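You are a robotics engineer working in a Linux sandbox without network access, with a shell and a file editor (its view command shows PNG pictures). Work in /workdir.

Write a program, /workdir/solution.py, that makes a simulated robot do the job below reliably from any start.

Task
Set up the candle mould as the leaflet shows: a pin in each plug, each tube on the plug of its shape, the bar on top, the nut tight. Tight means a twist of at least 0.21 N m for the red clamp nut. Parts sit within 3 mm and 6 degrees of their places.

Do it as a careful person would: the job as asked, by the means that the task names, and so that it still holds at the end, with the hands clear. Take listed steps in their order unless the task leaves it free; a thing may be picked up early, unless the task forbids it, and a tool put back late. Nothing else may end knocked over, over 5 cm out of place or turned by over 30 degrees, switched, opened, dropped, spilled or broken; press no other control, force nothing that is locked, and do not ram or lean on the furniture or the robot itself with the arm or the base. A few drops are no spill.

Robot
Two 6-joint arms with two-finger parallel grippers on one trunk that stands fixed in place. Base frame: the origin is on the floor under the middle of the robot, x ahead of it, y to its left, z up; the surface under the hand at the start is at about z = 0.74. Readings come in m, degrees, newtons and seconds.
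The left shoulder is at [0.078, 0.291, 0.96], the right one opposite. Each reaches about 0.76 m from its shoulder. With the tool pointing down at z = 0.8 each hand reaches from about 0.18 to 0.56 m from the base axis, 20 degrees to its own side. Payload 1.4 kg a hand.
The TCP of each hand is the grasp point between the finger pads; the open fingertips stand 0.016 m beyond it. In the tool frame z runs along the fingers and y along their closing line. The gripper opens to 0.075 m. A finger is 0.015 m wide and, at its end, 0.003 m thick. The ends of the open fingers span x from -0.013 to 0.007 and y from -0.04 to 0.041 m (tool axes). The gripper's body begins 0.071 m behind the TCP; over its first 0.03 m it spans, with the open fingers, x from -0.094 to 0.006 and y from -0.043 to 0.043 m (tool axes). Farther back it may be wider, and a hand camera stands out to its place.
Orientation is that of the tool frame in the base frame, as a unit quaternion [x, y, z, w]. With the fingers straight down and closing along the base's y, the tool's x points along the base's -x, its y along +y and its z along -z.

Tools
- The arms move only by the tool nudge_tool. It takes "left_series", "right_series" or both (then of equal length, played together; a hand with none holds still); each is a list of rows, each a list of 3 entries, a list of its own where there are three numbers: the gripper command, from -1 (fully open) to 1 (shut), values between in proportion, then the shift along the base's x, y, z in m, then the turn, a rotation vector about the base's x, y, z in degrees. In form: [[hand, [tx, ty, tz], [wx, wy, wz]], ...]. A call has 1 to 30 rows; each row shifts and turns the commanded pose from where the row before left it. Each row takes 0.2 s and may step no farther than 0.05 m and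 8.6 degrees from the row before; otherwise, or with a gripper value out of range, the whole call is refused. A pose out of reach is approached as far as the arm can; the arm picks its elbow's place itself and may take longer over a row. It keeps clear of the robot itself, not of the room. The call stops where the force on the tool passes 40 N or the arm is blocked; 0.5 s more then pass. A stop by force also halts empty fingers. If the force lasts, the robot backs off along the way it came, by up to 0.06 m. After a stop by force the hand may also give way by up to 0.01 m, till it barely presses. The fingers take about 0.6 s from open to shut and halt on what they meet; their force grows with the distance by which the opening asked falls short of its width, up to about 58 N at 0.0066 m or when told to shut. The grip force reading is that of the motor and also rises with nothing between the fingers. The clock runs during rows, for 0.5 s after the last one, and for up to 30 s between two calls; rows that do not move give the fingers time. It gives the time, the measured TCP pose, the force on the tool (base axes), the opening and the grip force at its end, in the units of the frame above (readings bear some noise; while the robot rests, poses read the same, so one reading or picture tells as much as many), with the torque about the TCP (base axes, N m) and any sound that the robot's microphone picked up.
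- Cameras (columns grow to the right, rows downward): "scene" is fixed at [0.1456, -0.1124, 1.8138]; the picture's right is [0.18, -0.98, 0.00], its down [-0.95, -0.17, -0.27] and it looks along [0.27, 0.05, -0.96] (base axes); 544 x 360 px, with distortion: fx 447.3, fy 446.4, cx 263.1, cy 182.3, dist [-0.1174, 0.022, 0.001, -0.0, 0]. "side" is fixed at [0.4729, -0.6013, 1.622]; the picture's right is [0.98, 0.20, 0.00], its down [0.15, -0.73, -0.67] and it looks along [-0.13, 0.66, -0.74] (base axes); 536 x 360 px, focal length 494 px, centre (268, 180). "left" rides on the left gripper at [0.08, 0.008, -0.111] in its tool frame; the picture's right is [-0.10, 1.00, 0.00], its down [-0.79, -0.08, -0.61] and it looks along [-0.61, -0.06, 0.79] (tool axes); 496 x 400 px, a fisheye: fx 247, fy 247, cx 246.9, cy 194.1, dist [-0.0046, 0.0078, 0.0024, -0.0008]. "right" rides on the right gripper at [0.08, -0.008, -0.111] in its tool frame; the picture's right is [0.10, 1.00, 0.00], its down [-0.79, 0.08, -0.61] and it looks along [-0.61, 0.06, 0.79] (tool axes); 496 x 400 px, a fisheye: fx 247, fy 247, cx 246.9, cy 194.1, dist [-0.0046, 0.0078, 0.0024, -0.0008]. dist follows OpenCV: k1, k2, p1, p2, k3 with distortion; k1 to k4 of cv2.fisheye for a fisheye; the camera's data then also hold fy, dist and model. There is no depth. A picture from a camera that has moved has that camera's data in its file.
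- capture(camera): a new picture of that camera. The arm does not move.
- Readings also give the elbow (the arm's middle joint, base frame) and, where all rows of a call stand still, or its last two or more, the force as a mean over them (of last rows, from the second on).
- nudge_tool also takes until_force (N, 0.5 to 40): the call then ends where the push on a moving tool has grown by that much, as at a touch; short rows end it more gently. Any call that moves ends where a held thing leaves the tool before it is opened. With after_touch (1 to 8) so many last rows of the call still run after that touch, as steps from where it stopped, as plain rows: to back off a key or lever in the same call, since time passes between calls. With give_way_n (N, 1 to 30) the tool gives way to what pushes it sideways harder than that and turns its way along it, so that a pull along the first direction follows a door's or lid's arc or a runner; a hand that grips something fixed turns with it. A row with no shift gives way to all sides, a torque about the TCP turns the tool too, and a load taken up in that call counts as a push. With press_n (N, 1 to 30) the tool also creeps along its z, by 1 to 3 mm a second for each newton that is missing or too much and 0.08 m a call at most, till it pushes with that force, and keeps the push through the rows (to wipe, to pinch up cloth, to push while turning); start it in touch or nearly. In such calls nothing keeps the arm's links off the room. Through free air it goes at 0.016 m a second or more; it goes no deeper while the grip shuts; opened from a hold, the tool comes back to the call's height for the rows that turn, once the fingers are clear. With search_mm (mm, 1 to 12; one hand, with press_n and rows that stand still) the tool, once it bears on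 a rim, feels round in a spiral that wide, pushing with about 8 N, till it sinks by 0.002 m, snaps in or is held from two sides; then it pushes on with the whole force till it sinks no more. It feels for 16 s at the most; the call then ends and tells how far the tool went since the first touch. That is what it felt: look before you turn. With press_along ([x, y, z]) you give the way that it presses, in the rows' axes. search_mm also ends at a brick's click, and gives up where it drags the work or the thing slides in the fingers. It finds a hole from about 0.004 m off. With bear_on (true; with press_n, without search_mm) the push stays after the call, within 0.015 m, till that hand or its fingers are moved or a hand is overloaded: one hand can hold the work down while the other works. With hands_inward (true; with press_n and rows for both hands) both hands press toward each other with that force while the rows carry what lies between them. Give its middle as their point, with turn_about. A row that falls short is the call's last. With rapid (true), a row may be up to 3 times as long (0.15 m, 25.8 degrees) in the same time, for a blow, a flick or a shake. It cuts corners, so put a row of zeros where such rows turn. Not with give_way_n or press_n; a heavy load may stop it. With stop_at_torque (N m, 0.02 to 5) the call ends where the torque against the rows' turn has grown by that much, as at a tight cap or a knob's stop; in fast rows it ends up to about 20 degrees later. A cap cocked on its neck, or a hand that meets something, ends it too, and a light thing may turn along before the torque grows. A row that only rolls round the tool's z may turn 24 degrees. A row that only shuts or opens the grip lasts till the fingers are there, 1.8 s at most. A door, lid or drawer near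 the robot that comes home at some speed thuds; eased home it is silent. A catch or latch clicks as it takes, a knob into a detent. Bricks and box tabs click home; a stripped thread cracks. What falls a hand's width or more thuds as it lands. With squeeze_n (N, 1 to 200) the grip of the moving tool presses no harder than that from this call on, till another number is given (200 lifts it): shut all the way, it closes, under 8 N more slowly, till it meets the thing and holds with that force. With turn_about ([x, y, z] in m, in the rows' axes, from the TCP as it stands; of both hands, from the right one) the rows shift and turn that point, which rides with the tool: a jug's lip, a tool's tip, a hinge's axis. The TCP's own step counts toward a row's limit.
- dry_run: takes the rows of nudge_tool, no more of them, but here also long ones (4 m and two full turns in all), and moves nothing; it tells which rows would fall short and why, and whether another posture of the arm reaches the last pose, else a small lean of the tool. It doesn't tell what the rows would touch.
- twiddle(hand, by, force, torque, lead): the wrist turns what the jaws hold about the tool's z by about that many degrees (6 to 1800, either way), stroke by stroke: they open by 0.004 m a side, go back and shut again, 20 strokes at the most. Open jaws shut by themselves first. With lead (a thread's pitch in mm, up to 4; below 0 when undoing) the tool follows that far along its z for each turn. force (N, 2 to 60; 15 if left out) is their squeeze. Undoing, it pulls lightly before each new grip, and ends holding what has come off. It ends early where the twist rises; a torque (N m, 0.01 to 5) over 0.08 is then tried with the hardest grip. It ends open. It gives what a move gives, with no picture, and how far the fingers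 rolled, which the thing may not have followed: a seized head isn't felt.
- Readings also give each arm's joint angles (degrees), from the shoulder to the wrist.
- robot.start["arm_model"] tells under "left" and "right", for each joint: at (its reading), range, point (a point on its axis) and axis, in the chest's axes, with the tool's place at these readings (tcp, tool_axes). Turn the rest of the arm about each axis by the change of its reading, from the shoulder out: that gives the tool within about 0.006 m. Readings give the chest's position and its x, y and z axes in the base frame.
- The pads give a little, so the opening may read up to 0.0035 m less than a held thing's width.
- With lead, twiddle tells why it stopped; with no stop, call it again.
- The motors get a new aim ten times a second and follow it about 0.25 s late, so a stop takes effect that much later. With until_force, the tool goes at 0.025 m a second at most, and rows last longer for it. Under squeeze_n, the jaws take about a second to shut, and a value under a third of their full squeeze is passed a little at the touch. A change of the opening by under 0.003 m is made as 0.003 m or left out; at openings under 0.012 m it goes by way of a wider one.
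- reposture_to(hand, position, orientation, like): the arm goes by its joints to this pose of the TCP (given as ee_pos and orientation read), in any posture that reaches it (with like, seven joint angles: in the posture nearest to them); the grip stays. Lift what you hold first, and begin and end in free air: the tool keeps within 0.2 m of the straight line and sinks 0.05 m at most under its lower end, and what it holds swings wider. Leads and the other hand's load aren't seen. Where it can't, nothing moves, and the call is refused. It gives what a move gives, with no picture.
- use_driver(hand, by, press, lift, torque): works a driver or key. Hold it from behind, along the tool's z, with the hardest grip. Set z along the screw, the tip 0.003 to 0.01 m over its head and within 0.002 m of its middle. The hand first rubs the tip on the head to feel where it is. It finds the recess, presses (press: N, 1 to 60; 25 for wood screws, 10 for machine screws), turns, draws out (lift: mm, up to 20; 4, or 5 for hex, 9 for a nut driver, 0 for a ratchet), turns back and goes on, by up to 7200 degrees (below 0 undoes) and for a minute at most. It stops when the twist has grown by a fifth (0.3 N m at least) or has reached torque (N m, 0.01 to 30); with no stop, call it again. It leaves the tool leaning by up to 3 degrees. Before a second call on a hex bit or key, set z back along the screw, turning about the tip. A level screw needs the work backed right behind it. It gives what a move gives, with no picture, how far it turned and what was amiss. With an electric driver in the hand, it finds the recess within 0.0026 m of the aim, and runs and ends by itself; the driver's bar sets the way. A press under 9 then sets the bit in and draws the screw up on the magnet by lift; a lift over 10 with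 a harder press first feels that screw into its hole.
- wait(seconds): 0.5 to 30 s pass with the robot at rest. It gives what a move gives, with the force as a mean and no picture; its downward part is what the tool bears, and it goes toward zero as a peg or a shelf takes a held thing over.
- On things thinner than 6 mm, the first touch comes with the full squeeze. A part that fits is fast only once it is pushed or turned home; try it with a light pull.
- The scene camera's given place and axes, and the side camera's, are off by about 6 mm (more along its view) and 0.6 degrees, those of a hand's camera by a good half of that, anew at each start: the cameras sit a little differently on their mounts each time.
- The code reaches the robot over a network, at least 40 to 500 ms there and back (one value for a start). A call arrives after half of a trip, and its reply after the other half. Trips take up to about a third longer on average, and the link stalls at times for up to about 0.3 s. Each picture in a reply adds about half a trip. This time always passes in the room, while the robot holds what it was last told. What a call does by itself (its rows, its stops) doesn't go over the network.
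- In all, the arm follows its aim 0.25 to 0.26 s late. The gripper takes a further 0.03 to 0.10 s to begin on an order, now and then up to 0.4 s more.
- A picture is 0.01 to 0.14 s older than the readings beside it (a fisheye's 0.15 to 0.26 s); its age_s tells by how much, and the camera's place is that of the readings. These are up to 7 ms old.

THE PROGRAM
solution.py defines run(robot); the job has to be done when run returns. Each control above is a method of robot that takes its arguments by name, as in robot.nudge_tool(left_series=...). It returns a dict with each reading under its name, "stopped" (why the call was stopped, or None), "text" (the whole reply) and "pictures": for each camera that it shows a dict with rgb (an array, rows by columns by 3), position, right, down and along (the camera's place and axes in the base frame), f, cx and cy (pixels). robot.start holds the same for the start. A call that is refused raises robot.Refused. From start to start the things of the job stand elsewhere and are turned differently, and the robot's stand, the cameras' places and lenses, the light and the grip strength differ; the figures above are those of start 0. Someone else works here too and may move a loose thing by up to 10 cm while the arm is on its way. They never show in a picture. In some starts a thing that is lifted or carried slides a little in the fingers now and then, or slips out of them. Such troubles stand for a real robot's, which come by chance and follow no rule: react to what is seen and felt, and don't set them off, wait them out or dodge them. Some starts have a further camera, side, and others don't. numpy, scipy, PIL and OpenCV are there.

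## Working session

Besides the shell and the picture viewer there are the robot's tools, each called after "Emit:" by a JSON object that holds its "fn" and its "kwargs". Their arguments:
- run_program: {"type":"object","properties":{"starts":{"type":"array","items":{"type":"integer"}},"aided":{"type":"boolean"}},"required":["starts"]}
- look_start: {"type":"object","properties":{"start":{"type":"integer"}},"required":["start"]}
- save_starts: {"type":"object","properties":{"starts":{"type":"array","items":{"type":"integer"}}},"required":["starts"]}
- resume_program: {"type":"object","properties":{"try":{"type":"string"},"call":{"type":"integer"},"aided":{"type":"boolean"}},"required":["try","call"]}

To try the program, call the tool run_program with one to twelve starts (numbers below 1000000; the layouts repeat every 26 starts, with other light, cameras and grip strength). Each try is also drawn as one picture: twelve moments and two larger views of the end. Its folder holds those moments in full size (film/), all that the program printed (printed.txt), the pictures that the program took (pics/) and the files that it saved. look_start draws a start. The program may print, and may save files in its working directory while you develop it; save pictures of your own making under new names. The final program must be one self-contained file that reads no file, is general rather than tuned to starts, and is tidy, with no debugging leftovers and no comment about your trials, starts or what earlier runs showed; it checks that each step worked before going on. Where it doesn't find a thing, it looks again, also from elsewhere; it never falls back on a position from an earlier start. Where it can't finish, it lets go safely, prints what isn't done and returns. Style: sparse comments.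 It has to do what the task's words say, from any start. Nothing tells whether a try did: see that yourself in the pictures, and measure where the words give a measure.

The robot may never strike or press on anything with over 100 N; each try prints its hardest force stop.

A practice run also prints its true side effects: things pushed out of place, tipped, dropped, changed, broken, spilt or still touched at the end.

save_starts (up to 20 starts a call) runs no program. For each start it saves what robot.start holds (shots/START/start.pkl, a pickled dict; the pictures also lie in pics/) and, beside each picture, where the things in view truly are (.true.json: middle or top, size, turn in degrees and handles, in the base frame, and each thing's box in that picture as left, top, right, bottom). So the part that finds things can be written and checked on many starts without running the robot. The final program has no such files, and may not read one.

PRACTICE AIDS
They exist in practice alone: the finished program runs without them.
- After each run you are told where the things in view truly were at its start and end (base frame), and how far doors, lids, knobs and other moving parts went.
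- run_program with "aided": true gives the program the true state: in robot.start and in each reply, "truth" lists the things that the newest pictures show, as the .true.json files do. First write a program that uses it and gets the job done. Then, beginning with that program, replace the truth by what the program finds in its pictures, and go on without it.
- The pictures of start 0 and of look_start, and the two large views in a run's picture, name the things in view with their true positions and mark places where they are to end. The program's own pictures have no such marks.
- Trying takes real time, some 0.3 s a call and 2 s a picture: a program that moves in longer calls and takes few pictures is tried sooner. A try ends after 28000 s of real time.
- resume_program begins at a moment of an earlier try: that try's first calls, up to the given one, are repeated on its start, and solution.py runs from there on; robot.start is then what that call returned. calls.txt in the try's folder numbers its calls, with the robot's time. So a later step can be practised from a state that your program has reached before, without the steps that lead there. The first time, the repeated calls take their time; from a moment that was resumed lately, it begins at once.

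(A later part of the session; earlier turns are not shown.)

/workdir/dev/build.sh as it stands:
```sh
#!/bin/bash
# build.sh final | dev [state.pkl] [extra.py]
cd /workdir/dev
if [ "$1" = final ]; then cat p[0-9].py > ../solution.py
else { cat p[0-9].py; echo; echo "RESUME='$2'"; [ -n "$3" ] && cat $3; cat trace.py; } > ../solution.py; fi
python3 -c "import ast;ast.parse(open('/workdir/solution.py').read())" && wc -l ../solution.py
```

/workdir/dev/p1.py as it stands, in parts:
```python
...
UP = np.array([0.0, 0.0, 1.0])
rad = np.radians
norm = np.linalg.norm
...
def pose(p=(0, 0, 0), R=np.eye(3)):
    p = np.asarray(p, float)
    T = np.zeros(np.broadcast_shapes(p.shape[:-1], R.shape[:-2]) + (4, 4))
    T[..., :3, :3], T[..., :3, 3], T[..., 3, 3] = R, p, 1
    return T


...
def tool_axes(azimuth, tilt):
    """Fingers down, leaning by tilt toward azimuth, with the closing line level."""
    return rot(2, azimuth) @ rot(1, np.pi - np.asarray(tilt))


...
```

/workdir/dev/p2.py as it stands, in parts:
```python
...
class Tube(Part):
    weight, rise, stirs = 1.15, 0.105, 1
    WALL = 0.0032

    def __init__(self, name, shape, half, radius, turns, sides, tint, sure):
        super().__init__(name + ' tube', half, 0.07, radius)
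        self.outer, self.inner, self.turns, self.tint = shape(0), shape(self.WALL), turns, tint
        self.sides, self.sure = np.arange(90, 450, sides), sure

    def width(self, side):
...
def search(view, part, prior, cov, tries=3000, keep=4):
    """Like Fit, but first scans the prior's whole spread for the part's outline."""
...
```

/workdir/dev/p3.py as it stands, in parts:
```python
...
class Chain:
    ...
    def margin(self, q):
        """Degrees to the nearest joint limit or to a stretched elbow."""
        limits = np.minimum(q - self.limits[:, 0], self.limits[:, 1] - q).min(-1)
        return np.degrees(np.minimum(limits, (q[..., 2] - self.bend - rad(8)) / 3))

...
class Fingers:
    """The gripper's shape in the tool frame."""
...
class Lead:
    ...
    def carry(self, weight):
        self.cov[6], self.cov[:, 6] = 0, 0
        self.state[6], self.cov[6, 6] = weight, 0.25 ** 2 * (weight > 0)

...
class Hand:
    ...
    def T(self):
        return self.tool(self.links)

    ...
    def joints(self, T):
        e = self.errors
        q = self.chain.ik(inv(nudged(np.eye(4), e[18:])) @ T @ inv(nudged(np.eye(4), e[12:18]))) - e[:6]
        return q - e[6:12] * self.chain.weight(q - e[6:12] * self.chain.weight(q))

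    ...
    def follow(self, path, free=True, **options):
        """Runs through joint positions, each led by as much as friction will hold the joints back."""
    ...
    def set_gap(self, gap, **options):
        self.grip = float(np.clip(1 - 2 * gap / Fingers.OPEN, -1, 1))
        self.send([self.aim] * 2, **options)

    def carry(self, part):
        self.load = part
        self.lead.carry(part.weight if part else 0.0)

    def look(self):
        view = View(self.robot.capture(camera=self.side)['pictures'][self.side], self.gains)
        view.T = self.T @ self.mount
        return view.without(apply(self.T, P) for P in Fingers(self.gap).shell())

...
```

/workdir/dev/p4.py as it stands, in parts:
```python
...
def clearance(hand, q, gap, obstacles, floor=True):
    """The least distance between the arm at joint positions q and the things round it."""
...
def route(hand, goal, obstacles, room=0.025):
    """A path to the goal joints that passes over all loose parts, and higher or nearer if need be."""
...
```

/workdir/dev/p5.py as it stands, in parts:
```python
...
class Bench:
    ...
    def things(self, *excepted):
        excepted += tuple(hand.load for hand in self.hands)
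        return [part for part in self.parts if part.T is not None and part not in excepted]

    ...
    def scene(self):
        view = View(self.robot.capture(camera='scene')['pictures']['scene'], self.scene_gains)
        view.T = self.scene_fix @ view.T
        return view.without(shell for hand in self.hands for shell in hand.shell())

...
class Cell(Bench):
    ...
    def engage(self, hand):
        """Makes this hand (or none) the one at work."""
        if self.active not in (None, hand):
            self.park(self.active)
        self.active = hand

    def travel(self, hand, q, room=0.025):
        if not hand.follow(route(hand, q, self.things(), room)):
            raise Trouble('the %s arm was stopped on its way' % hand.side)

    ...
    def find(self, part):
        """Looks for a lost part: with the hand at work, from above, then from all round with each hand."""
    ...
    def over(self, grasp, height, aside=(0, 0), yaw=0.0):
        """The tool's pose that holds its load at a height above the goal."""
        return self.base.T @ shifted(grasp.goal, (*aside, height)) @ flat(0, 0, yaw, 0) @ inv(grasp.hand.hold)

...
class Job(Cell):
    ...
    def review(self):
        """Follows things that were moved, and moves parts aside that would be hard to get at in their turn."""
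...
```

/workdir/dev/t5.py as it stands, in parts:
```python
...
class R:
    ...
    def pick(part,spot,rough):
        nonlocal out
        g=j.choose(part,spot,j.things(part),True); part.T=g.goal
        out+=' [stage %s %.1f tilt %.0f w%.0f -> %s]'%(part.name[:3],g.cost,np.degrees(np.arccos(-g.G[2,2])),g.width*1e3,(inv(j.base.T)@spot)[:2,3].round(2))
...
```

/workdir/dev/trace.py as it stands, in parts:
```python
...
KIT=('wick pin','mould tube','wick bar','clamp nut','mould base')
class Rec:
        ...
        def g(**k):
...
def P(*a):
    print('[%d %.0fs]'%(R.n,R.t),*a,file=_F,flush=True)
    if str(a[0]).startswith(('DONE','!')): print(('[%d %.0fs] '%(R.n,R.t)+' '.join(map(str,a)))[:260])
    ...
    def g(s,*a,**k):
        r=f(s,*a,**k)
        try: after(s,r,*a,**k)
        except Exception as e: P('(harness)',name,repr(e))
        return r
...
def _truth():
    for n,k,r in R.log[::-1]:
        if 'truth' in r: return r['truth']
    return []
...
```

```bash
cd /workdir/dev; sed -n 300,600p p5.py; cat trace.py
```

```text
            hand.line(shifted(hand.T, 0.02 * UP))
        self.check(grasp, load=not isinstance(part, Pin), base=False)
        return grasp

    @staticmethod
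    def grips(hand, part):
        return hand.gap > max(2 * part.half.min() - 0.006, 0.0008)

    def check(self, grasp, load=True, base=True):
        hand = grasp.hand
        if not self.grips(hand, hand.load):
            raise Trouble('the %s slipped out of the fingers' % hand.load.name)
        view = hand.look() if load or base else None
        if load:
            self.see_load(view, grasp)
        if base:
            self.see_base(view)

    def over(self, grasp, height, aside=(0, 0), yaw=0.0):
        """The tool's pose that holds its load at a height above the goal."""
        return self.base.T @ shifted(grasp.goal, (*aside, height)) @ flat(0, 0, yaw, 0) @ inv(grasp.hand.hold)

    def remaining(self, grasp):
        """The load's shift and turn from its goal, in the mould's axes."""
        return offset(inv(self.base.T) @ grasp.hand.T @ grasp.hand.hold, grasp.goal)

    def aim(self, grasp, height, tolerance, aside=(0, 0)):
        grasp.hand.settle(self.over(grasp, height, aside), tolerance, grasp.hand.hold[:3, 3], 0.008)

    def push(self, grasp, height, aside=(0, 0)):
        """Lowers the load toward a height; the soft arm presses lightly on whatever is in the way."""
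        grasp.hand.line(self.over(grasp, height, aside), 0.003, free=False)
        return self.remaining(grasp)[2]

    def release(self, part, grasp):
        hand = grasp.hand
        part.T, self.grasp = hand.T @ hand.hold, None
        hand.carry(None)
        hand.follow([hand.links], free=False)
        hand.set_gap(parting_gap(grasp.width))
        hand.line(shifted(hand.T, UP * max(0.05, part.middle[2] + part.height / 2 + 0.04 - hand.T[2, 3])), 0.008)

    def put_down(self, grasp):
        hand, part = grasp.hand, grasp.hand.load
        self.travel(hand, hand.joints(self.over(grasp, 0.045)))
        self.check(grasp, base=False)
        self.aim(grasp, 0.022, 0.002)
        self.push(grasp, -0.006)
        self.release(part, grasp)
        part.T = levelled(part.T)
        part.lost = self.track(hand.look(), part) is False

    def put_back(self, grasp):
        grasp.goal = inv(self.base.T) @ grasp.origin
        self.put_down(grasp)

    def move_aside(self, part, obstacles, cost):
        """Moves a part to a spot from which it can be set in place at less than this cost."""
        self.engage(None)
        plans = []
        for spot in self.free_spots(part, obstacles):
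            onward = self.choose(part.at(spot), self.base.T @ part.place, obstacles).cost
            if onward < min(cost - 2, self.AWKWARD) and len(plans) < 4:
                plans.append((onward + self.choose(part, spot, self.things(part), True).cost, spot))
        total, spot = min(plans, key=lambda plan: plan[0], default=(np.inf, None))
        if total < np.inf and total < 2 * cost:
            self.put_down(self.pick(part, spot, True))


# ---------------------------------------------------------------- the job

class Job(Cell):
    STROKE, TIGHT = rad(15) * Nut.sweep, 0.35

    def prepare(self):
        for hand in self.hands:
            self.park(hand)
        self.survey()
        for hand in self.hands:
            if not hand.calibrated:
                self.calibrate(hand)
        for part in self.tubes + [self.block, self.bar, self.nut]:
            if part.lost:
                self.find(part)
        pins = sorted(self.pins, key=lambda pin: pin.T[0, 3])
        for pin, x in zip(pins, sorted(Base.SEATS, key=lambda x: -x * self.base.T[0, 0])):
            pin.place = pose((x, 0, Base.PLUG_TOP - Base.HOLE_DEPTH))
        self.order = pins + [self.tubes[k] for k in (1, 2, 0, 3)] + [self.bar, self.nut]

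    def in_the_way(self, part):
        """What will stand round a part when its turn comes."""
        before = self.order[:self.order.index(part)]
        return [other.at(self.base.T @ other.place) for other in before] + self.things(part, *before)

    def review(self):
        """Follows things that were moved, and moves parts aside that would be hard to get at in their turn."""
        view = self.scene()
        for part in self.loose():
            self.track(view, part)
        for part in self.loose():
            if part.lost:
                self.find(part)
        for part in self.loose():
            if part.place is not None:
                obstacles = self.in_the_way(part)
                cost = self.choose(part, self.base.T @ part.place, obstacles).cost
                if cost > self.AWKWARD:
                    self.move_aside(part, obstacles, cost)

    def fetch(self, part):
        """Brings a part to above its place."""
        if self.grasp is not None and self.grasp.hand.load is not part:
            self.put_down(self.grasp)
        if self.grasp is None:
            self.review()
            self.pick(part, self.base.T @ part.place)
        grasp = self.grasp
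        self.travel(grasp.hand, grasp.hand.joints(self.over(grasp, part.rise, (0, part.peek))))
        self.check(grasp)
        return grasp

    def turn(self, grasp, height, angles, press=0.0, sway=0.0):
        """Turns the load through these angles about its axis, with a force down and one that circles sideways."""
        hand, phases = grasp.hand, np.linspace(0, 6 * np.pi, len(angles))
        sway = sway * ramp(np.sin(phases / 6), 0, 0.4)
        forces = np.c_[sway * np.cos(phases), sway * np.sin(phases), 0 * phases - press]
        path = [hand.pushing(self.over(grasp, height, yaw=yaw), hand.hold[:3, 3], force)
                for yaw, force in zip(angles, forces)]
        hand.follow(path + path[-1:], free=False)
        return self.remaining(grasp)[2]

    def offers(self, grasp, count):
        """Lowers the load again and again at points round its goal, and yields how high it stays each time."""
        part = grasp.hand.load
        for k in range(count):
            aside = part.leeway * np.sqrt(k / 6) * np.array([np.cos(2.4 * k), np.sin(2.4 * k)])
            self.aim(grasp, part.entry + 0.01, 0.003)
            if part.peek:
                self.aim(grasp, part.entry + 0.009, 0.003, (0, part.peek))
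            self.check(grasp, load=not isinstance(part, Pin))
            self.aim(grasp, part.entry + 0.004, 0.001, aside)
            yield self.push(grasp, part.entry - 0.009, aside)

    def sink(self, grasp, height):
        """Presses the load on down, and stirs it where it hangs, as the bar does on a leaning pin."""
        part, rock = grasp.hand.load, rad(5) * np.clip(1.4 * np.sin(np.linspace(0, 2 * np.pi, 27)[1:]), -1, 1)
        for k in range(part.stirs + 1):
            if k:
                height = self.turn(grasp, height, rock * (-1) ** k, 3, 2.5)
            if height < 0.7 * part.entry:
                for _ in range(2):
                    height = self.push(grasp, max(height - 0.012, -0.005)) if height > 0.0015 else height
                if height < 0.005:
                    return True
            elif k and height > part.entry - 0.001:
                break
        return False

    def leave(self, part, grasp, height=0.0):
        """Lets go of a part on the mould, and makes sure that it sits at this height above its place."""
        self.release(part, grasp)
        part.place, part.seat, part.doubt = grasp.goal, shifted(grasp.goal, UP * height), part.play()
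        for _ in range(2):
            view = grasp.hand.look()
            self.see_base(view)
            if self.see_seated(view, part, np.arange(0.006, 0.022, 0.003)):
                break
            grasp.hand.line(shifted(grasp.hand.T, (-0.02, 0, 0.02)))
        else:
            part.seat, part.lost = None, True
            raise Trouble('the %s is not on the mould' % part.name)
        if part.seat[2, 3] > part.place[2, 3] + height + 0.004:
            raise Trouble('the %s sits too high' % part.name)

    def set_part(self, part):
        grasp = self.fetch(part)
        if not any(self.sink(grasp, height) for height in self.offers(grasp, 8)):
            raise Trouble('the %s does not go home' % part.name)
        if part in self.pins:
            part.sunk = Base.HOLE_DEPTH
        self.leave(part, grasp)
        part.seat = part.place

    def start_nut(self, nut):
        grasp, stroke = self.fetch(nut), np.linspace(0, -self.STROKE, 14)
        for height in self.offers(grasp, 12):
            if height < 0.0105:
                pulled = self.turn(grasp, self.turn(grasp, height, stroke, 3), stroke[-1:], -3)
                if pulled < height + 0.003:
                    self.turn(grasp, pulled, stroke[-1:])
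                    return self.leave(nut, grasp, Nut.THREAD_START)
                grasp.hand.line(shifted(grasp.hand.T, 0.012 * UP))
        raise Trouble('the nut does not take the thread')

    def spin(self, grasp, height, idle):
        """One quick stroke on the gripped nut. Tells whether it ran freely."""
        hand, gap = grasp.hand, grasp.hand.gap
        self.turn(grasp, height, np.linspace(0, -self.STROKE, 14))
        idle.append(hand.twist)
        return abs(hand.gap - gap) < 0.001 and norm(self.remaining(grasp)[:2]) < 0.005 and hand.twist < 0.2

    def wring(self, grasp, height, idle):
        """One stroke in steps, with the twist read at rest after each. Tells whether the nut is tight."""
        hand, angle, twist = grasp.hand, 0.0, 0.0
        while angle > -self.STROKE and twist < self.TIGHT:
            step = min((self.TIGHT + 0.08 - twist) / Nut.FIRMNESS, rad(18), self.STROKE + angle + 1e-6)
            self.turn(grasp, height, angle - step * np.array([1 / 3, 2 / 3, 1]))
            if not self.grips(hand, self.nut) or norm(self.remaining(grasp)[:2]) > 0.006:
                raise Trouble('the fingers slid off the nut')
            angle, twist = angle - step, hand.twist - np.median(idle)
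        return twist >= self.TIGHT

    def tighten(self, nut):
        grasp = self.approach(nut, self.base.T @ nut.place)
        hand, idle = grasp.hand, [0.07]
        hand.hold, height = grasp.hold, np.clip(nut.seat[2, 3] - nut.place[2, 3], 0, Nut.THREAD_START)
        free = True
        for _ in range(36):
            free &= height > Nut.PITCH
            self.aim(grasp, height, 0.0016)
            hand.set_gap(0, squeeze_n=nut.squeeze if free else 200)
            if not self.grips(hand, nut):
                raise Trouble('the fingers missed the nut')
            if free:
                free = self.spin(grasp, height, idle)
            elif self.wring(grasp, height, idle):
                return self.leave(nut, grasp)
            if not self.grips(hand, nut):
                raise Trouble('the fingers slid off the nut')
            height = max(height - Nut.PITCH * self.STROKE / (2 * np.pi), 0)
            nut.seat = shifted(nut.place, UP * height)
            hand.set_gap(parting_gap(grasp.width))
            self.turn(grasp, height, np.linspace(-self.STROKE, 0, 14))
        raise Trouble('the nut does not get tight')

    def recover(self):
        """Notes a part that has left the fingers, and lifts the hand clear."""
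        hand = self.active
        if hand is None:
            return
        part = hand.load
        if part is not None:
            hand.set_gap(0)
            if not self.grips(hand, part):
                part.T, part.lost, self.grasp = levelled(hand.T @ hand.hold), True, None
                hand.carry(None)
                if part in self.pins:
                    part.in_block = True
                    self.note(self.block, self.block.T)
        elif hand.grip > 0.9:
            hand.set_gap(hand.gap + 0.014)
        hand.line(shifted(hand.T, UP * max(0.03, TABLE + 0.2 - hand.T[2, 3])), 0.008, free=False)

    def steps(self):
        yield 'finding the parts', self.prepare
        for part in self.order[:-1]:
            yield 'setting the ' + part.name, self.set_part, part
        yield 'starting the nut', self.start_nut, self.nut
        yield 'tightening the nut', self.tighten, self.nut
        yield 'parking the hands', self.engage, None

    def attempt(self, step, *parts):
        for tries_left in range(5, -1, -1):
            try:
                return step(*parts)
            except Trouble:
                self.recover()
                if not tries_left:
                    raise

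    def give_up(self):
        if self.grasp is not None:
            self.put_back(self.grasp)
        self.engage(None)


def run(robot):
    job = Job(robot)
    for name, *step in job.steps():
        try:
            job.attempt(*step)
        except Trouble as trouble:
            print('Not done: %s and what comes after it, as %s.' % (name, trouble))
            return job.give_up()
    print('The mould is set up and the nut is tight.')


# ======== dev harness
import pickle as _pk, traceback as _tb, os as _os, time as _time, io as _io, types as _ty
np.set_printoptions(precision=1,suppress=True,linewidth=220)
U=np.repeat([1e3,57.3],3)
KIT=('wick pin','mould tube','wick bar','clamp nut','mould base')
class Rec:
    def __init__(s,robot):
        s._r=robot; s.start=robot.start; s.Refused=robot.Refused; s.log=[('start',{},robot.start)]; s.n=0; s.t=0; s.fits=[]; s.known={}; s.job=None
    def __getattr__(s,n):
        if n.startswith('_'): raise AttributeError(n)
        f=getattr(s._r,n)
        def g(**k):
            r=f(**k); s.n+=1; s.t=r.get('time',s.t)
            c=dict(r); c['pictures']={a:dict(p,rgb=cv2.imencode('.png',p['rgb'])[1]) for a,p in r.get('pictures',{}).items()}
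            s.log.append((n,k,c))
            _watch(r.get('truth',[]))
            if 'left the tool' in str(r.get('stopped')): P('! slip',[(t['name'][:9],t['centre'],t['tilt']) for t in r.get('truth',[]) for h in s.job.hands if h.load and h.load.name.split()[0] in t['name'] and norm(h.T[:2,3]-t['centre'][:2])<.09],'hand',s.job.active.T[:3,3]*1e3)
            if r.get('stopped') or 'out of reach' in r.get('text',''): P('STOP',r.get('stopped') or [l for l in r['text'].split('\n') if 'out of reach' in l][0][:150])
            for l in r.get('text','').split('\n'):
                if 'sound' in l or 'hear' in l: P('SOUND',l[:150])
            return r
        return g
    def __getstate__(s): return {}
def _watch(truth):
    """reports things that moved while not in a hand"""
    held=[h.load.name.split()[0] for h in R.job.hands if h.load] if R.job else []
    for t in truth:
        if t['name']!='wick pin' and any(w in t['name'] for w in KIT):
            old=R.known.get(t['name']); mine=any(w in t['name'] for w in held)
            if old and not mine and not old[2] and (norm(np.subtract(old[0],t['centre']))>0.004 or abs(old[1]['tilt']-t['tilt'])>5): P('! moved',t['name'],old[0],'->',t['centre'],old[1]['yaw'],t['yaw'],'tilt',t['tilt'])
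            R.known[t['name']]=(t['centre'],t,mine)
R=None
_F=open('trace.txt','w')
def P(*a):
    print('[%d %.0fs]'%(R.n,R.t),*a,file=_F,flush=True)
    if str(a[0]).startswith(('DONE','!')): print(('[%d %.0fs] '%(R.n,R.t)+' '.join(map(str,a)))[:260])
def _wrap(cls,name,after):
    if not hasattr(cls,name): return
    f=getattr(cls,name)
    def g(s,*a,**k):
        r=f(s,*a,**k)
        try: after(s,r,*a,**k)
        except Exception as e: P('(harness)',name,repr(e))
        return r
    g.__name__=name; setattr(cls,name,g)
_search=search; _Fit=Fit; _depth=[0]
def _shot(view,part,T,txt):
    try:
        uv=view.project(apply(T,visible_edges(view,part,T)[:,:3])); R.fits.append((R.n,getattr(part,'name','fingers'),uv.astype(np.float32),txt))
    except Exception: pass
def search(view,part,prior,*a,**k):
    _depth[0]+=1; f=_search(view,part,prior,*a,**k); _depth[0]-=1
    if not _depth[0]: _logfit(view,part,prior,f)
    return f
def _logfit(view,part,prior,f):
    n=getattr(part,'name','fingers'); _shot(view,part,f.T,'%s %.2f'%(n[:6],f.quality)); P('    fit',n,'q %.2f sup %.0f'%(f.quality,f.support),offset(f.T,prior)*U)
_scan=scan
def scan(view,part,prior,*a,**k):
    _depth[0]+=1; f=_scan(view,part,prior,*a,**k); _depth[0]-=1; _logfit(view,part,prior,f); return f
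class Fit(_Fit):
    def __init__(s,view,part,prior,*a,**k):
        _Fit.__init__(s,view,part,prior,*a,**k)
        if not _depth[0]: _logfit(view,part,prior,s)
def _truth():
    for n,k,r in R.log[::-1]:
        if 'truth' in r: return r['truth']
    return []
def _truerel(job,part,goal,near):
    """true middle of the part relative to its goal, in the mould's axes"""
    th=_truth(); b=[t for t in th if 'mould base' in t['name']] or [R.known['candle mould base'][1]]
    c=[t for t in th if part.name.split()[0] in t['name'] and 'block' not in t['name']]
    if not c: return None
    t=min(c,key=lambda t:norm(np.subtract(t['centre'],near))); y=rad(b[0]['yaw'])
    y+=np.pi*(np.cos(y-yaw_of(job.base.T))<0)
    d=apply(inv(flat(*b[0]['centre'][:2],y)),np.array(t['centre']))-apply(goal,UP*part.height/2)
    return d*1e3,t['yaw']-b[0]['yaw'],t['tilt']
def _rel(job,g):
    h=g.hand; return offset(inv(job.base.T)@h.T@h.hold,g.goal)*U
def _aftercheck(s,r,g,*a,**k):
    h=g.hand; p=h.load; m=apply(h.T@h.hold,UP*p.height/2); est=(apply(inv(s.base.T),m)-apply(g.goal,UP*p.height/2))*1e3
    t=_truerel(s,p,g.goal,m) if R.known else None
    P(' check',_rel(s,g),'gap %.1f'%(h.gap*1e3),'hold',offset(h.hold@pose(apply(g.G,g.pinch)),inv(g.G)@pose(apply(g.G,g.pinch)))*U,*(('err',est-t[0],t[1:]) if t else ()))
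def _bt(s,g): return ('true',_truerel(s,s.bar,g.goal,apply(g.hand.T@g.hand.hold,UP*.005)),_pins(s)) if R.known and g.hand.load is s.bar else ()
def _F3(h): return h.reply[h.side+'_ft_force']
_wrap(Hand,'line',lambda s,r,T,*a,**k:P('   line',r,offset(s.T,T)*U))
_wrap(Hand,'set_gap',lambda s,r,g,**k:P('  gap %.1f -> %.1f force %s'%(g*1e3,s.gap*1e3,s.reply[s.side+'_grip_force'])))
_wrap(Hand,'calibrate',lambda s,r,*a:P('  cal',r,np.degrees(s.errors[:6])))
_wrap(Cell,'approach',lambda s,g,part,*a:P('grasp',part.name,'cost %.1f'%g.cost,g.hand.side,'tilt %.0f'%np.degrees(np.arctan2(norm(g.G[:2,2]),-g.G[2,2])),'pinch',apply(g.G,g.pinch)*1e3,'rough' if a[1:] and a[1] else ''))
_wrap(Cell,'check',_aftercheck)
_wrap(Cell,'travel',lambda s,r,h,q,*a:P('  travel',h.side,offset(h.T,h.tool(q))*U))
_wrap(Cell,'push',lambda s,r,g,h,*a,**k:P(' push to %.1f'%(h*1e3),_rel(s,g),'F',_F3(g.hand),*_bt(s,g)))
_wrap(Job,'turn',lambda s,r,g,h,*a,**k:P(' turn at %.1f'%(h*1e3),_rel(s,g),'F',_F3(g.hand),'Tz',g.hand.twist,*_bt(s,g)))
_wrap(Job,'leave',lambda s,r,p,*a:P('left',offset(p.seat,p.place)*U,*([_truerel(s,p,p.place,p.middle)] if R.known else ())))
def _pins(s):
    o=[]
    for p in sorted(s.pins,key=lambda p:p.place[0,3]):
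        t=_truerel(s,p,p.place,p.middle) if R.known else None
        o.append('%s/%d'%((2*t[0][:2]).round(),t[2]) if t else '')
    return ' | '.join(o)
_wrap(Cell,'put_down',lambda s,r,g:P('! staged'))
_init=Trouble.__init__
def _tinit(s,*a): _init(s,*a); P('! trouble',*a)
Trouble.__init__=_tinit
def _verdict(job):
    R.capture(camera='scene')
    if R.known: P('DONE',' '.join('%s %s'%(p.name[:3],'?' if t is None else '%.1f/%d/%d'%(norm(t[0]),t[1]%(360//p.turns) if p.turns else 0,t[2])) for p in job.order for t in [_truerel(job,p,p.place,apply(job.base.T@p.place,UP*p.height/2))]))
    else: P('DONE')
_run=globals().get('run')
def _save(job,i): _pk.dump(dict(step=i,n=R.n,job=_dump(job.__dict__)),open('state%d.pkl'%i,'wb'))
def run(robot):
    global R
    R=Rec(robot); first=0
    R.log[0]=('start',{},dict(robot.start,pictures={a:dict(p,rgb=cv2.imencode('.png',p['rgb'])[1]) for a,p in robot.start.get('pictures',{}).items()}))
    try:
        if RESUME:
            ds=[_pk.load(open(f,'rb')) for f in RESUME.split(',')]
            d=min(ds,key=lambda d:sum(norm(h.q-h.chain.read(robot.start)) for h in _load(d['job'])['hands']))
            first,R.n=d['step'],d['n']; job=Job.__new__(Job); job.__dict__=_load(d['job'])
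        else: job=Job(R)
        R.job=job
        for i,(_,f,*a) in enumerate(job.steps()):
            if i<first: continue
            P('==== step',i,'set_'+a[0].name.split()[-1] if f.__name__=='set_part' else f.__name__,[getattr(x,'name',x) for x in a]); _save(job,i)
            try: job.attempt(f,*a)
            except Trouble as e:
                P('! GIVE UP',e); job.give_up(); break
        _verdict(job)
    except Exception:
        P('! '+_tb.format_exc()[-250:].replace('\n',' | ')); P(_tb.format_exc())
        for c in ('scene',R.job.active.side if R.job and R.job.active else 'scene'): R.capture(camera=c)
    finally:
        _pk.dump((R.log,R.fits),open('log.pkl','wb'))
def _dump(o):
    class Pk(_pk.Pickler):
        def persistent_id(s,x):
            if x is R: return 'R'
            if isinstance(x,(type,_ty.FunctionType)) and globals().get(x.__name__) is x: return x.__name__
    b=_io.BytesIO(); Pk(b).dump(o); return b.getvalue()
def _load(b):
    class Un(_pk.Unpickler):
        def persistent_load(s,n): return globals().get(n) or type(n,(),{})
    return Un(_io.BytesIO(b)).load()
```

```bash
cd /workdir/runs; cat /tmp/t.sh; ls | sed 's/_start.*//' | sort | uniq -c | tr '\n' ' '; echo; grep -H "DONE" 02[2-4]_*/trace.txt | cut -c1-200; cat ../dev/lib.py; cat ../dev/v6.py
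```

```text
t () 
{ 
    awk -v a=$2 -v b=$3 '{n=substr($1,2)+0} n>=a&&n<=b' $1*/trace.txt | cut -c1-${4:-170}
}
      1 003       1 004       1 005       3 006       1 007       2 008       1 009       3 010       1 011       1 012       1 013       1 014       1 015       2 016       1 017       1 018       1 019       8 020       1 021      12 022       1 023      12 024 
022_start13/trace.txt:[658 1360s] DONE pin 1.0/0/1 pin 1.4/0/2 pin 1.4/0/2 pin 1.0/0/1 squ 0.2/1/0 ova 0.2/0/0 rou 0.2/0/0 hex 0.2/1/0 bar 1.0/0/0 nut 0.3/0/0
022_start18/trace.txt:[545 1143s] DONE pin 2.2/0/2 pin 1.4/0/2 pin 1.4/0/1 pin 1.4/0/1 squ 1.4/0/0 ova 1.0/0/0 rou 0.2/0/0 hex 1.0/0/0 bar 1.4/0/0 nut 0.3/0/0
022_start19/trace.txt:[658 1386s] DONE pin 1.5/0/2 pin 0.3/0/0 pin 1.4/0/2 pin 2.2/0/3 squ 1.3/0/0 ova 1.1/1/0 rou 0.5/0/0 hex 1.0/0/0 bar 1.0/179/0 nut 0.3/0/0
022_start2/trace.txt:[570 1262s] DONE pin 1.0/0/1 pin 1.0/0/1 pin 1.0/0/2 pin 1.0/0/2 squ 0.2/0/0 ova 0.2/0/0 rou 0.2/0/0 hex 0.2/0/0 bar 0.2/0/0 nut 0.3/0/0
024_start0/trace.txt:[532 1293s] DONE pin 0.2/0/0 pin 0.2/0/0 pin 1.4/0/2 pin 2.2/0/3 squ 0.2/0/0 ova 0.2/0/0 rou 0.2/0/0 hex 0.2/0/0 bar 1.4/0/0 nut 0.3/0/0
024_start1/trace.txt:[468 1034s] DONE pin 1.0/0/2 pin 1.0/0/2 pin 0.2/0/1 pin 1.4/0/2 squ 1.0/0/0 ova 0.2/179/0 rou 0.2/0/0 hex 1.0/0/0 bar 1.0/0/0 nut 0.3/0/0
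024_start10/trace.txt:[611 1440s] DONE pin 1.4/0/2 pin 1.0/0/2 pin 1.4/0/1 pin 1.0/0/1 squ 1.0/89/0 ova 0.2/179/0 rou 1.0/0/0 hex 0.2/59/0 bar 1.0/0/0 nut 0.3/0/0
024_start11/trace.txt:[493 1115s] DONE pin 0.2/0/1 pin 1.0/0/1 pin 0.2/0/1 pin 1.4/0/2 squ 1.0/0/0 ova 1.0/1/0 rou 0.2/0/0 hex 1.0/0/0 bar 1.0/0/0 nut 0.3/0/0
024_start12/trace.txt:[610 1312s] DONE pin 1.0/0/1 pin 1.0/0/1 pin 1.0/0/2 pin 1.4/0/2 squ 0.2/0/0 ova 0.2/0/0 rou 1.0/0/0 hex 0.2/0/0 bar 1.0/0/0 nut 0.3/0/0
024_start14/trace.txt:[251 596s] DONE pin 2.2/0/3 pin 2.2/0/3 pin 1.0/0/2 pin 1.4/0/2 squ 0.2/0/0 ova 14.3/179/19 rou 135.6/0/0 hex 370.6/52/0 bar 130.3/169/0 nut 357.4/0/0
024_start3/trace.txt:[522 1195s] DONE pin 1.4/0/2 pin 1.4/0/2 pin 1.4/0/2 pin 0.2/0/0 squ 0.2/0/0 ova 1.0/0/0 rou 0.2/0/0 hex 0.2/0/0 bar 1.4/0/0 nut 0.3/0/0
024_start4/trace.txt:[703 1559s] DONE pin 1.0/0/1 pin 1.6/0/2 pin 2.2/0/2 pin 2.4/0/2 squ 0.3/0/0 ova 0.9/0/0 rou 1.0/0/0 hex 0.8/0/0 bar 1.0/0/0 nut 0.3/0/0
024_start6/trace.txt:[384 835s] DONE pin 2.0/0/3 pin 2.2/0/3 pin 2.2/0/3 pin 2.2/0/3 squ 1.0/0/0 ova 1.0/0/0 rou 0.2/0/0 hex 1.0/0/0 bar 107.7/1/0 nut 205.4/0/0
024_start7/trace.txt:[487 1260s] DONE pin 1.0/0/2 pin 1.0/0/1 pin 1.0/0/2 pin 1.0/0/2 squ 1.0/0/0 ova 1.4/0/0 rou 0.2/0/0 hex 1.0/0/0 bar 1.0/0/0 nut 0.3/0/0
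024_start8/trace.txt:[525 1218s] DONE pin 2.0/0/3 pin 2.2/0/3 pin 1.4/0/3 pin 2.0/0/4 squ 0.2/89/0 ova 0.2/1/0 rou 0.2/0/0 hex 0.2/0/0 bar 1.0/4/0 nut 0.3/0/0
024_start9/trace.txt:[477 1086s] DONE pin 1.0/0/0 pin 0.2/0/1 pin 1.4/0/2 pin 1.4/0/3 squ 1.0/0/0 ova 1.0/179/0 rou 0.2/0/0 hex 1.0/0/0 bar 1.4/0/0 nut 0.3/0/0
import os,glob,json,pickle,time,sys
for _f in sorted(glob.glob('/workdir/dev/p[0-9].py')): exec(compile(open(_f).read(),_f,'exec'))
np.set_printoptions(precision=3,suppress=True,linewidth=200)
def load(path):
    p=json.load(open(path+'.json')); p['rgb']=cv2.imread(path+'.png')[...,::-1].copy(); return p
def truth(s):
    th={}
    for f in glob.glob(f'/workdir/shots/{s}/pics/*.true.json'):
        for t in json.load(open(f))['things']: th[(t['name'],tuple(t['centre']))]=t
    return list(th.values())
def draw(v,uvs,scale=2,crop=None,text='',gamma=1):
    im=np.ascontiguousarray((255*(v.image[...,::-1].clip(0,255)/255)**gamma).astype(np.uint8))
    im=cv2.resize(im,None,fx=scale,fy=scale,interpolation=cv2.INTER_CUBIC)
    for uv,c in uvs:
        for u in np.reshape(uv,(-1,2)):
            if np.all(np.abs(u)<2000): cv2.circle(im,tuple(np.round(((u+.5)*scale-.5)*16).astype(int)),14,c,-1,cv2.LINE_AA,4)
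    if crop is not None:
        x,y,w,h=[int(a*scale) for a in crop]; im=cv2.copyMakeBorder(im,h,h,w,w,cv2.BORDER_CONSTANT); x=int(np.clip(x,0,im.shape[1]-2*w)); y=int(np.clip(y,0,im.shape[0]-2*h)); im=im[y+h-h//2:y+2*h-h//2,x+w-w//2:x+2*w-w//2].copy()
    for k,t in enumerate(text.split('\n')): cv2.putText(im,t,(3,14+15*k),0,.45,(0,0,0),3); cv2.putText(im,t,(3,14+15*k),0,.45,(0,255,255),1)
    return im
def overlay(v,part,T): return v.project(apply(T,visible_edges(v,part,T)[:,:3]))
def sheet(ims,n,path='/tmp/a.png'):
    ims=list(ims)
    while len(ims)%n: ims.append(ims[0]*0)
    cv2.imwrite(path,np.vstack([np.hstack(ims[i:i+n]) for i in range(0,len(ims),n)]))
def state(path):
    import io
    class Un(pickle.Unpickler):
        def persistent_load(s,n): return globals().get(n) or (None if n=="R" else type(n,(),{}))
    job=Job.__new__(Job); job.__dict__=Un(io.BytesIO(pickle.load(open(path,'rb'))['job'])).load(); return job
from lib import *
D=pickle.load(open('/tmp/loose.pkl','rb')); p=Nut(); o=[]
for d in D:
    if d['name']!='nut': continue
    v=View.__new__(View); v.__dict__=dict(d['v']); v.image=v.image.astype(np.float32); v.blocked=v.blocked.astype(np.float32)
    c=[(s,T) for s,T in detect(v,p,d['T'][:2,3],.13,None,3) if norm(T[:2,3]-d['T'][:2,3])<.02]
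    if c: o.append('%.2f/%.2f/%d'%(c[0][0],search(v,p,c[0][1],spread((3,3,1),(.3,.3,4)),600,2).quality,d['dist']*1e3))
print(' '.join(o))
```

```bash
cd /workdir/runs; cat > /tmp/sl.py <<'E'
import re,glob,sys
for f in sorted(glob.glob('0[12]*_start*/trace.txt')):
    step='';last=0
    for l in open(f):
        if 'grasp' in l and 'cost' in l: step=' '.join(l.split()[3:5])+' '+l[l.find('tilt'):].strip(); last=0
        m=re.search(r'check .*hold \[([^\]]*)\]',l)
        if m:
            v=[float(x) for x in m.group(1).split()]
            d=(v[0]**2+v[1]**2+v[2]**2)**.5
            if abs(d-last)>5: print(f[:-10],l.split(']')[0],step,v)
            last=d
        if '! slip' in l or 'slipped' in l: print(f[:-10],l[:150].strip(),step)
E
python3 /tmp/sl.py
```

```text
020_start0 [231 543s hexagonal tube tilt 20 pinch [ 0.  0. 52.] [-3.2, -0.1, -4.0, 0.1, -0.5, -0.0]
020_start10 [78 202s oval tube tilt 30 pinch [ 0.  0. 45.] rough [-13.7, -0.9, 11.2, -0.4, -2.2, -0.2]
020_start18 [67 158s pin cost tilt 35 pinch [ 0.  0. 55.] [8.7, -0.4, 3.3, -0.4, -16.5, -0.3]
020_start2 [166 359s] ! trouble the square tube slipped out of the fingers square tube tilt 30 pinch [ 0.  0. 45.]
020_start2 raise Trouble('the %s slipped out of the fingers' % hand.load.name) square tube tilt 30 pinch [ 0.  0. 45.]
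020_start2 <run_path>.Trouble: the square tube slipped out of the fingers square tube tilt 30 pinch [ 0.  0. 45.]
021_start0 [591 1412s] ! slip [] hand [466.  151.4 861.2] nut cost tilt 15 pinch [ 0.   0.  11.8]
021_start0 [602 1438s] ! slip [] hand [465.1 152.2 860.4] nut cost tilt 15 pinch [ 0.   0.  11.8]
022_start19 [64 166s square tube tilt 60 pinch [ 0.  0. 60.] rough [-6.1, -0.1, -1.2, 0.1, 0.1, -0.0]
022_start2 [226 480s] ! slip [('hexagonal', [0.485, 0.305, 0.775], 0)] hand [481.1 313.1 793.7] hexagonal tube tilt 45 pinch [ 0.  0. 52.]
022_start2 [226 480s] ! trouble the hexagonal tube slipped out of the fingers hexagonal tube tilt 45 pinch [ 0.  0. 52.]
022_start3 [174 367s] ! slip [('oval moul', [0.618, 0.003, 0.775], 0)] hand [614.2  -4.  804.4] oval tube tilt 40 pinch [ 0.  0. 59.]
022_start3 [174 367s] ! trouble the oval tube slipped out of the fingers oval tube tilt 40 pinch [ 0.  0. 59.]
022_start3 [189 390s oval tube tilt 40 pinch [ 0.  0. 59.] [-5.1, -0.0, -2.8, -0.0, 0.6, 0.1]
022_start3 [255 532s] ! slip [('hexagonal', [0.355, 0.226, 0.763], 90)] hand [382.9 254.  832.5] hexagonal tube tilt 45 pinch [ 0.  0. 45.]
022_start6 [119 251s pin cost tilt 30 pinch [ 0.  0. 55.] [-5.8, 0.0, 0.4, 0.0, 0.0, 0.0]
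024_start0 [191 457s round tube tilt 20 pinch [ 0.  0. 45.] [-4.9, 0.1, -3.1, -0.1, -0.3, 0.0]
024_start14 [187 422s oval tube tilt 40 pinch [ 0.  0. 52.] [13.4, 0.1, 22.6, 0.1, -0.3, -0.2]
024_start14 [190 433s] ! slip [('oval moul', [0.518, -0.046, 0.802], 19)] hand [516.7 -55.3 947.1] oval tube tilt 40 pinch [ 0.  0. 52.]
024_start14 [192 438s] ! trouble the oval tube slipped out of the fingers oval tube tilt 40 pinch [ 0.  0. 52.]
024_start4 [83 212s square tube tilt 63 pinch [ 0.  0. 63.] rough [-13.9, 0.9, 12.9, -0.5, 8.3, 0.1]
```

```bash
cd /workdir/dev; cat > x_drop0.py <<'E'

_rng=np.random.default_rng(int(_seed) if (_seed:=0) else None)
def _drop(self,part):
    self.review(); g=self.pick(part,self.base.T@part.place); h=g.hand
    path=route(h,h.joints(self.over(g,part.rise,(0,part.peek))),self.things())
    k=max(2,int(len(path)*_rng.uniform(.1,.8)))
    row=h.row_to; n=[0]
    def row_to(T):
        n[0]+=1
        if n[0]==k+2: h.grip=float(1-2*min(g.width+.008,.075)/.075)
        return row(T)
    h.row_to=row_to; h.follow(path); del h.row_to
    h.set_gap(Fingers.OPEN); h.carry(None); self.grasp=None; part.T=None; part.place=None
    h.look(); self.engage(None); self.scene()
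    t=[t for t in _truth() if part.name.split()[0] in t['name'] and 'block' not in t['name']]
    P('! dropped',part.name,k,len(path),[(x['centre'],x['yaw'],x['tilt']) for x in t if part.name!='pin' or x['tilt']>5 or x['centre'][2]<.78])
    self.order.remove(part)
def _looks(self):
    th=[t for t in _truth() if any(w in t['name'] for w in KIT[:4]) and t['tilt']>20]
    for t in th:
        c=np.array(t['centre']); h=min(self.hands,key=lambda h:norm(h.chain.root-c)); az=np.arctan2(*(c-h.chain.root)[1::-1])
        for up,tilt in ((.13,25),(.09,35)):
            q=h.joints(pose(c+UP*up,tool_axes(az+_rng.uniform(-.6,.6),rad(tilt))))
            if h.chain.margin(q)>3 and clearance(h,q[None],.075,self.things())[0]>.005:
                self.engage(h); self.travel(h,q); h.look(); P('look',t)
def _steps(self):
    yield '',self.prepare
    o=list(self.order)
    for p in o[:2]: yield '',self.set_part,p
    for p in o[4:]+o[2:3]: yield '',self._drop,p
    yield '',self._looks
    self.order=[]
Job.steps=_steps; Job._drop=_drop; Job._looks=_looks
E
sed -i 's/    weight, rise, stirs = 1.15, 0.105, 1/    squeeze, weight, rise, stirs = 200, 1.15, 0.105, 1/' p2.py; ./build.sh dev "" x_drop0.py; cd ../runs; . /tmp/t.sh; grep -n "==== step 1[0-3]" 024_start8/trace.txt; grep -E "left \[|turn at|push to" 024_start8/trace.txt | awk '{n=substr($1,2)+0} n>300' | cut -c1-200 | head -40
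```

```text
1947 ../solution.py
580:[329 745s] ==== step 10 start_nut ['nut']
667:[378 840s] ==== step 11 tighten ['nut']
819:[522 1209s] ==== step 12 engage [None]
[305 683s]  push to 13.0 [ 0.8 -0.1 19.4 -0.1 -0.4 -0. ] F [4.7, 3.3, -0.1] true (array([ 1. , -1. , 20.2]), 0.0, 0) [-2. -2.]/2 | [ 0. -2.]/2 | [-2.  2.]/2 | [0. 4.]/3
[306 690s]  turn at 19.4 [ 1.1  1.1 10.5  0.5  0.   1.3] F [7.2, 4.2, -0.8] Tz 0.15 true (array([ 0. , -1. , 11.2]), 1.0, 1) [0. 8.]/6 | [ 0. -4.]/2 | [-0.  2.]/1 | [0. 2.]/2
[307 692s]  push to -1.5 [-0.3 -0.2  3.2  0.  -0.2  1. ] F [6.0, 4.2, 0.6] true (array([ 0. , -1. ,  4.2]), 1.0, 0) [0. 8.]/7 | [ 0. -4.]/2 | [-2.  2.]/2 | [-2.  2.]/2
[308 695s]  push to -5.0 [ 0.4  0.2  0.8 -0.1 -0.1  1.1] F [5.9, 2.4, 0.3] true (array([ 0. , -1. ,  1.2]), 1.0, 0) [0. 8.]/7 | [ 0. -4.]/2 | [-0.  2.]/2 | [-2.  2.]/3
[316 710s]  push to 13.0 [ 0.9 -0.2 19.4 -0.1 -0.5  0. ] F [5.5, 3.3, 2.5] true (array([ 1. , -1. , 20.2]), 0.0, 0) [ 0. -4.]/3 | [ 0. -4.]/2 | [-2.  2.]/3 | [0. 4.]/3
[317 717s]  turn at 19.4 [-0.1  4.7 21.   0.7  0.1  0.3] F [4.4, 2.5, 0.6] Tz 0.06 true (array([ 0. ,  4. , 22.2]), 1.0, 1) [2. 4.]/3 | [-2.  0.]/1 | [-2.  2.]/2 | [-2. -2.]/1
[322 727s]  push to 13.0 [ 0.6 -1.2 21.5 -0.5 -0.2  0. ] F [6.6, 4.4, 2.5] true (array([ 1. , -2. , 22.2]), 0.0, 0) [2. 4.]/3 | [-2.  0.]/1 | [-2.  2.]/2 | [-2. -2.]/1
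[323 734s]  turn at 21.5 [ 0.8  0.9 12.5  0.4  0.3  1.2] F [1.9, -0.2, -2.1] Tz 0.22 true (array([ 0. , -1. , 13.2]), 1.0, 1) [2. 8.]/6 | [-2. -2.]/2 | [-0.  2.]/1 | [0. 2.]/2
[324 737s]  push to 0.5 [-0.4 -0.4  5.4 -0.4 -0.1  1. ] F [6.5, 2.5, -0.4] true (array([ 0. , -1. ,  6.2]), 1.0, 0) [0. 8.]/7 | [-2. -2.]/2 | [-0.  2.]/2 | [-2.  2.]/2
[325 739s]  push to -5.0 [-0.6 -0.2 -0.2 -0.4 -0.2  1. ] F [0.4, 0.5, 2.7] true (array([ 0. , -1. ,  1.2]), 1.0, 0) [ 0. 10.]/7 | [-2. -2.]/2 | [-2.  2.]/2 | [-2.  2.]/2
[329 745s] left [-0.4 -0.9 -0.3  0.  -0.4  3.3] (array([ 0. , -1. ,  0.2]), 3.0, 0)
[348 783s]  push to 3.0 [ 1.2 -0.1 12.  -0.4 -0.3  0. ] F [6.6, 3.3, 3.1]
[353 793s]  push to 3.0 [-0.4  1.5 11.9 -0.4 -0.2 -0.1] F [5.4, 2.8, 2.9]
[360 806s]  push to 3.0 [ 1.8 -2.5 11.9 -1.  -0.5  0.3] F [4.7, 2.4, 3.0]
[366 817s]  push to 3.0 [ 1.5 -0.1 11.9 -0.4 -0.2  0.1] F [6.5, 3.3, 2.9]
[371 826s]  push to 3.0 [-1.9 -1.2  7.8 -0.3  0.2 -0.1] F [7.2, 4.3, 1.7]
[372 831s]  turn at 7.8 [ -1.    1.1   6.6   0.1   0.5 -89.5] F [-4.5, -3.6, 2.0] Tz 0.11
[373 832s]  turn at 6.6 [ -0.9  -0.1   8.3  -0.1   0.2 -89.6] F [-0.4, -0.6, -5.3] Tz 0.04
[374 834s]  turn at 8.3 [ -1.    0.4   7.6  -0.1   0.2 -89.6] F [5.5, 2.8, 1.4] Tz 0.07
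[378 840s] left [-0.3  0.2  7.4 -0.1 -0.1  0.2] (array([0. , 0. , 7.7]), 132.0, 0)
[386 857s]  turn at 7.5 [  0.2   0.7   4.6   0.6   0.3 -90. ] F [0.2, -2.4, 0.5] Tz 0.15
[388 862s]  turn at 7.2 [-0.1  1.   5.4  0.3  0.2 -0.2] F [-5.5, -2.9, -2.2] Tz -0.04
[390 869s]  turn at 7.2 [ -0.1   0.8   5.9   0.2  -0.1 -89.6] F [-4.8, -3.8, -0.1] Tz 0.0
[392 875s]  turn at 6.9 [ 0.7  1.2  5.2  0.3  0.3 -0.2] F [-6.1, -2.0, -0.9] Tz -0.05
[395 883s]  turn at 6.9 [ -0.1  -0.3   5.3  -0.1  -0.  -90.3] F [-4.8, -5.3, -0.3] Tz 0.04
[397 889s]  turn at 6.6 [ 0.2  1.8  4.1  0.3  0.3 -0.1] F [-6.2, -3.1, -0.7] Tz -0.02
[400 896s]  turn at 6.6 [ -0.6  -1.4   6.9  -0.3  -0.2 -89.6] F [-4.9, -4.9, -0.1] Tz 0.05
[402 903s]  turn at 6.2 [-0.1  2.   4.6  0.3  0.2 -0.1] F [-5.8, -1.7, -1.7] Tz -0.04
[405 910s]  turn at 6.2 [ -0.2   0.7   6.8   0.3   0.1 -89.4] F [-5.1, -3.6, 0.8] Tz 0.04
[407 917s]  turn at 5.9 [-0.1  0.7  3.7  0.2  0.2 -0.1] F [-5.7, -2.6, -0.8] Tz -0.06
[409 923s]  turn at 5.9 [ -0.3   0.1   4.4   0.3   0.1 -89.6] F [-4.4, -5.8, -0.4] Tz 0.08
[411 929s]  turn at 5.6 [-0.8  1.   3.1  0.3  0.3  0.1] F [-6.1, -2.9, -0.4] Tz -0.02
[414 937s]  turn at 5.6 [  0.1   0.2   4.7   0.1  -0.1 -89.4] F [0.5, -0.8, 0.4] Tz 0.08
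[416 942s]  turn at 5.3 [ 0.3  0.6  2.8  0.1  0.3 -0.1] F [-5.8, -2.2, -1.7] Tz -0.07
[422 956s]  turn at 5.3 [  0.2   1.9   3.6   0.7   0.4 -89.2] F [-4.3, -4.5, -0.3] Tz 0.09
[424 962s]  turn at 5.0 [-0.9  1.5  3.9  0.2  0.2 -0.1] F [-6.9, -2.2, -0.9] Tz -0.05
[427 970s]  turn at 5.0 [ -0.6  -1.1   3.7  -0.1   0.  -90. ] F [-4.7, -5.7, 0.0] Tz 0.08
[429 976s]  turn at 4.7 [ 0.5  2.1  2.6  0.2  0.2 -0.1] F [-4.3, -1.8, -0.2] Tz -0.04
[433 986s]  turn at 4.7 [  0.4   1.5   2.9   0.3   0.3 -89.6] F [-3.6, -4.5, -1.2] Tz 0.09
[435 992s]  turn at 4.4 [ 0.9  1.4  3.1  0.4  0.2 -0. ] F [-5.4, -2.9, -1.2] Tz -0.05
```

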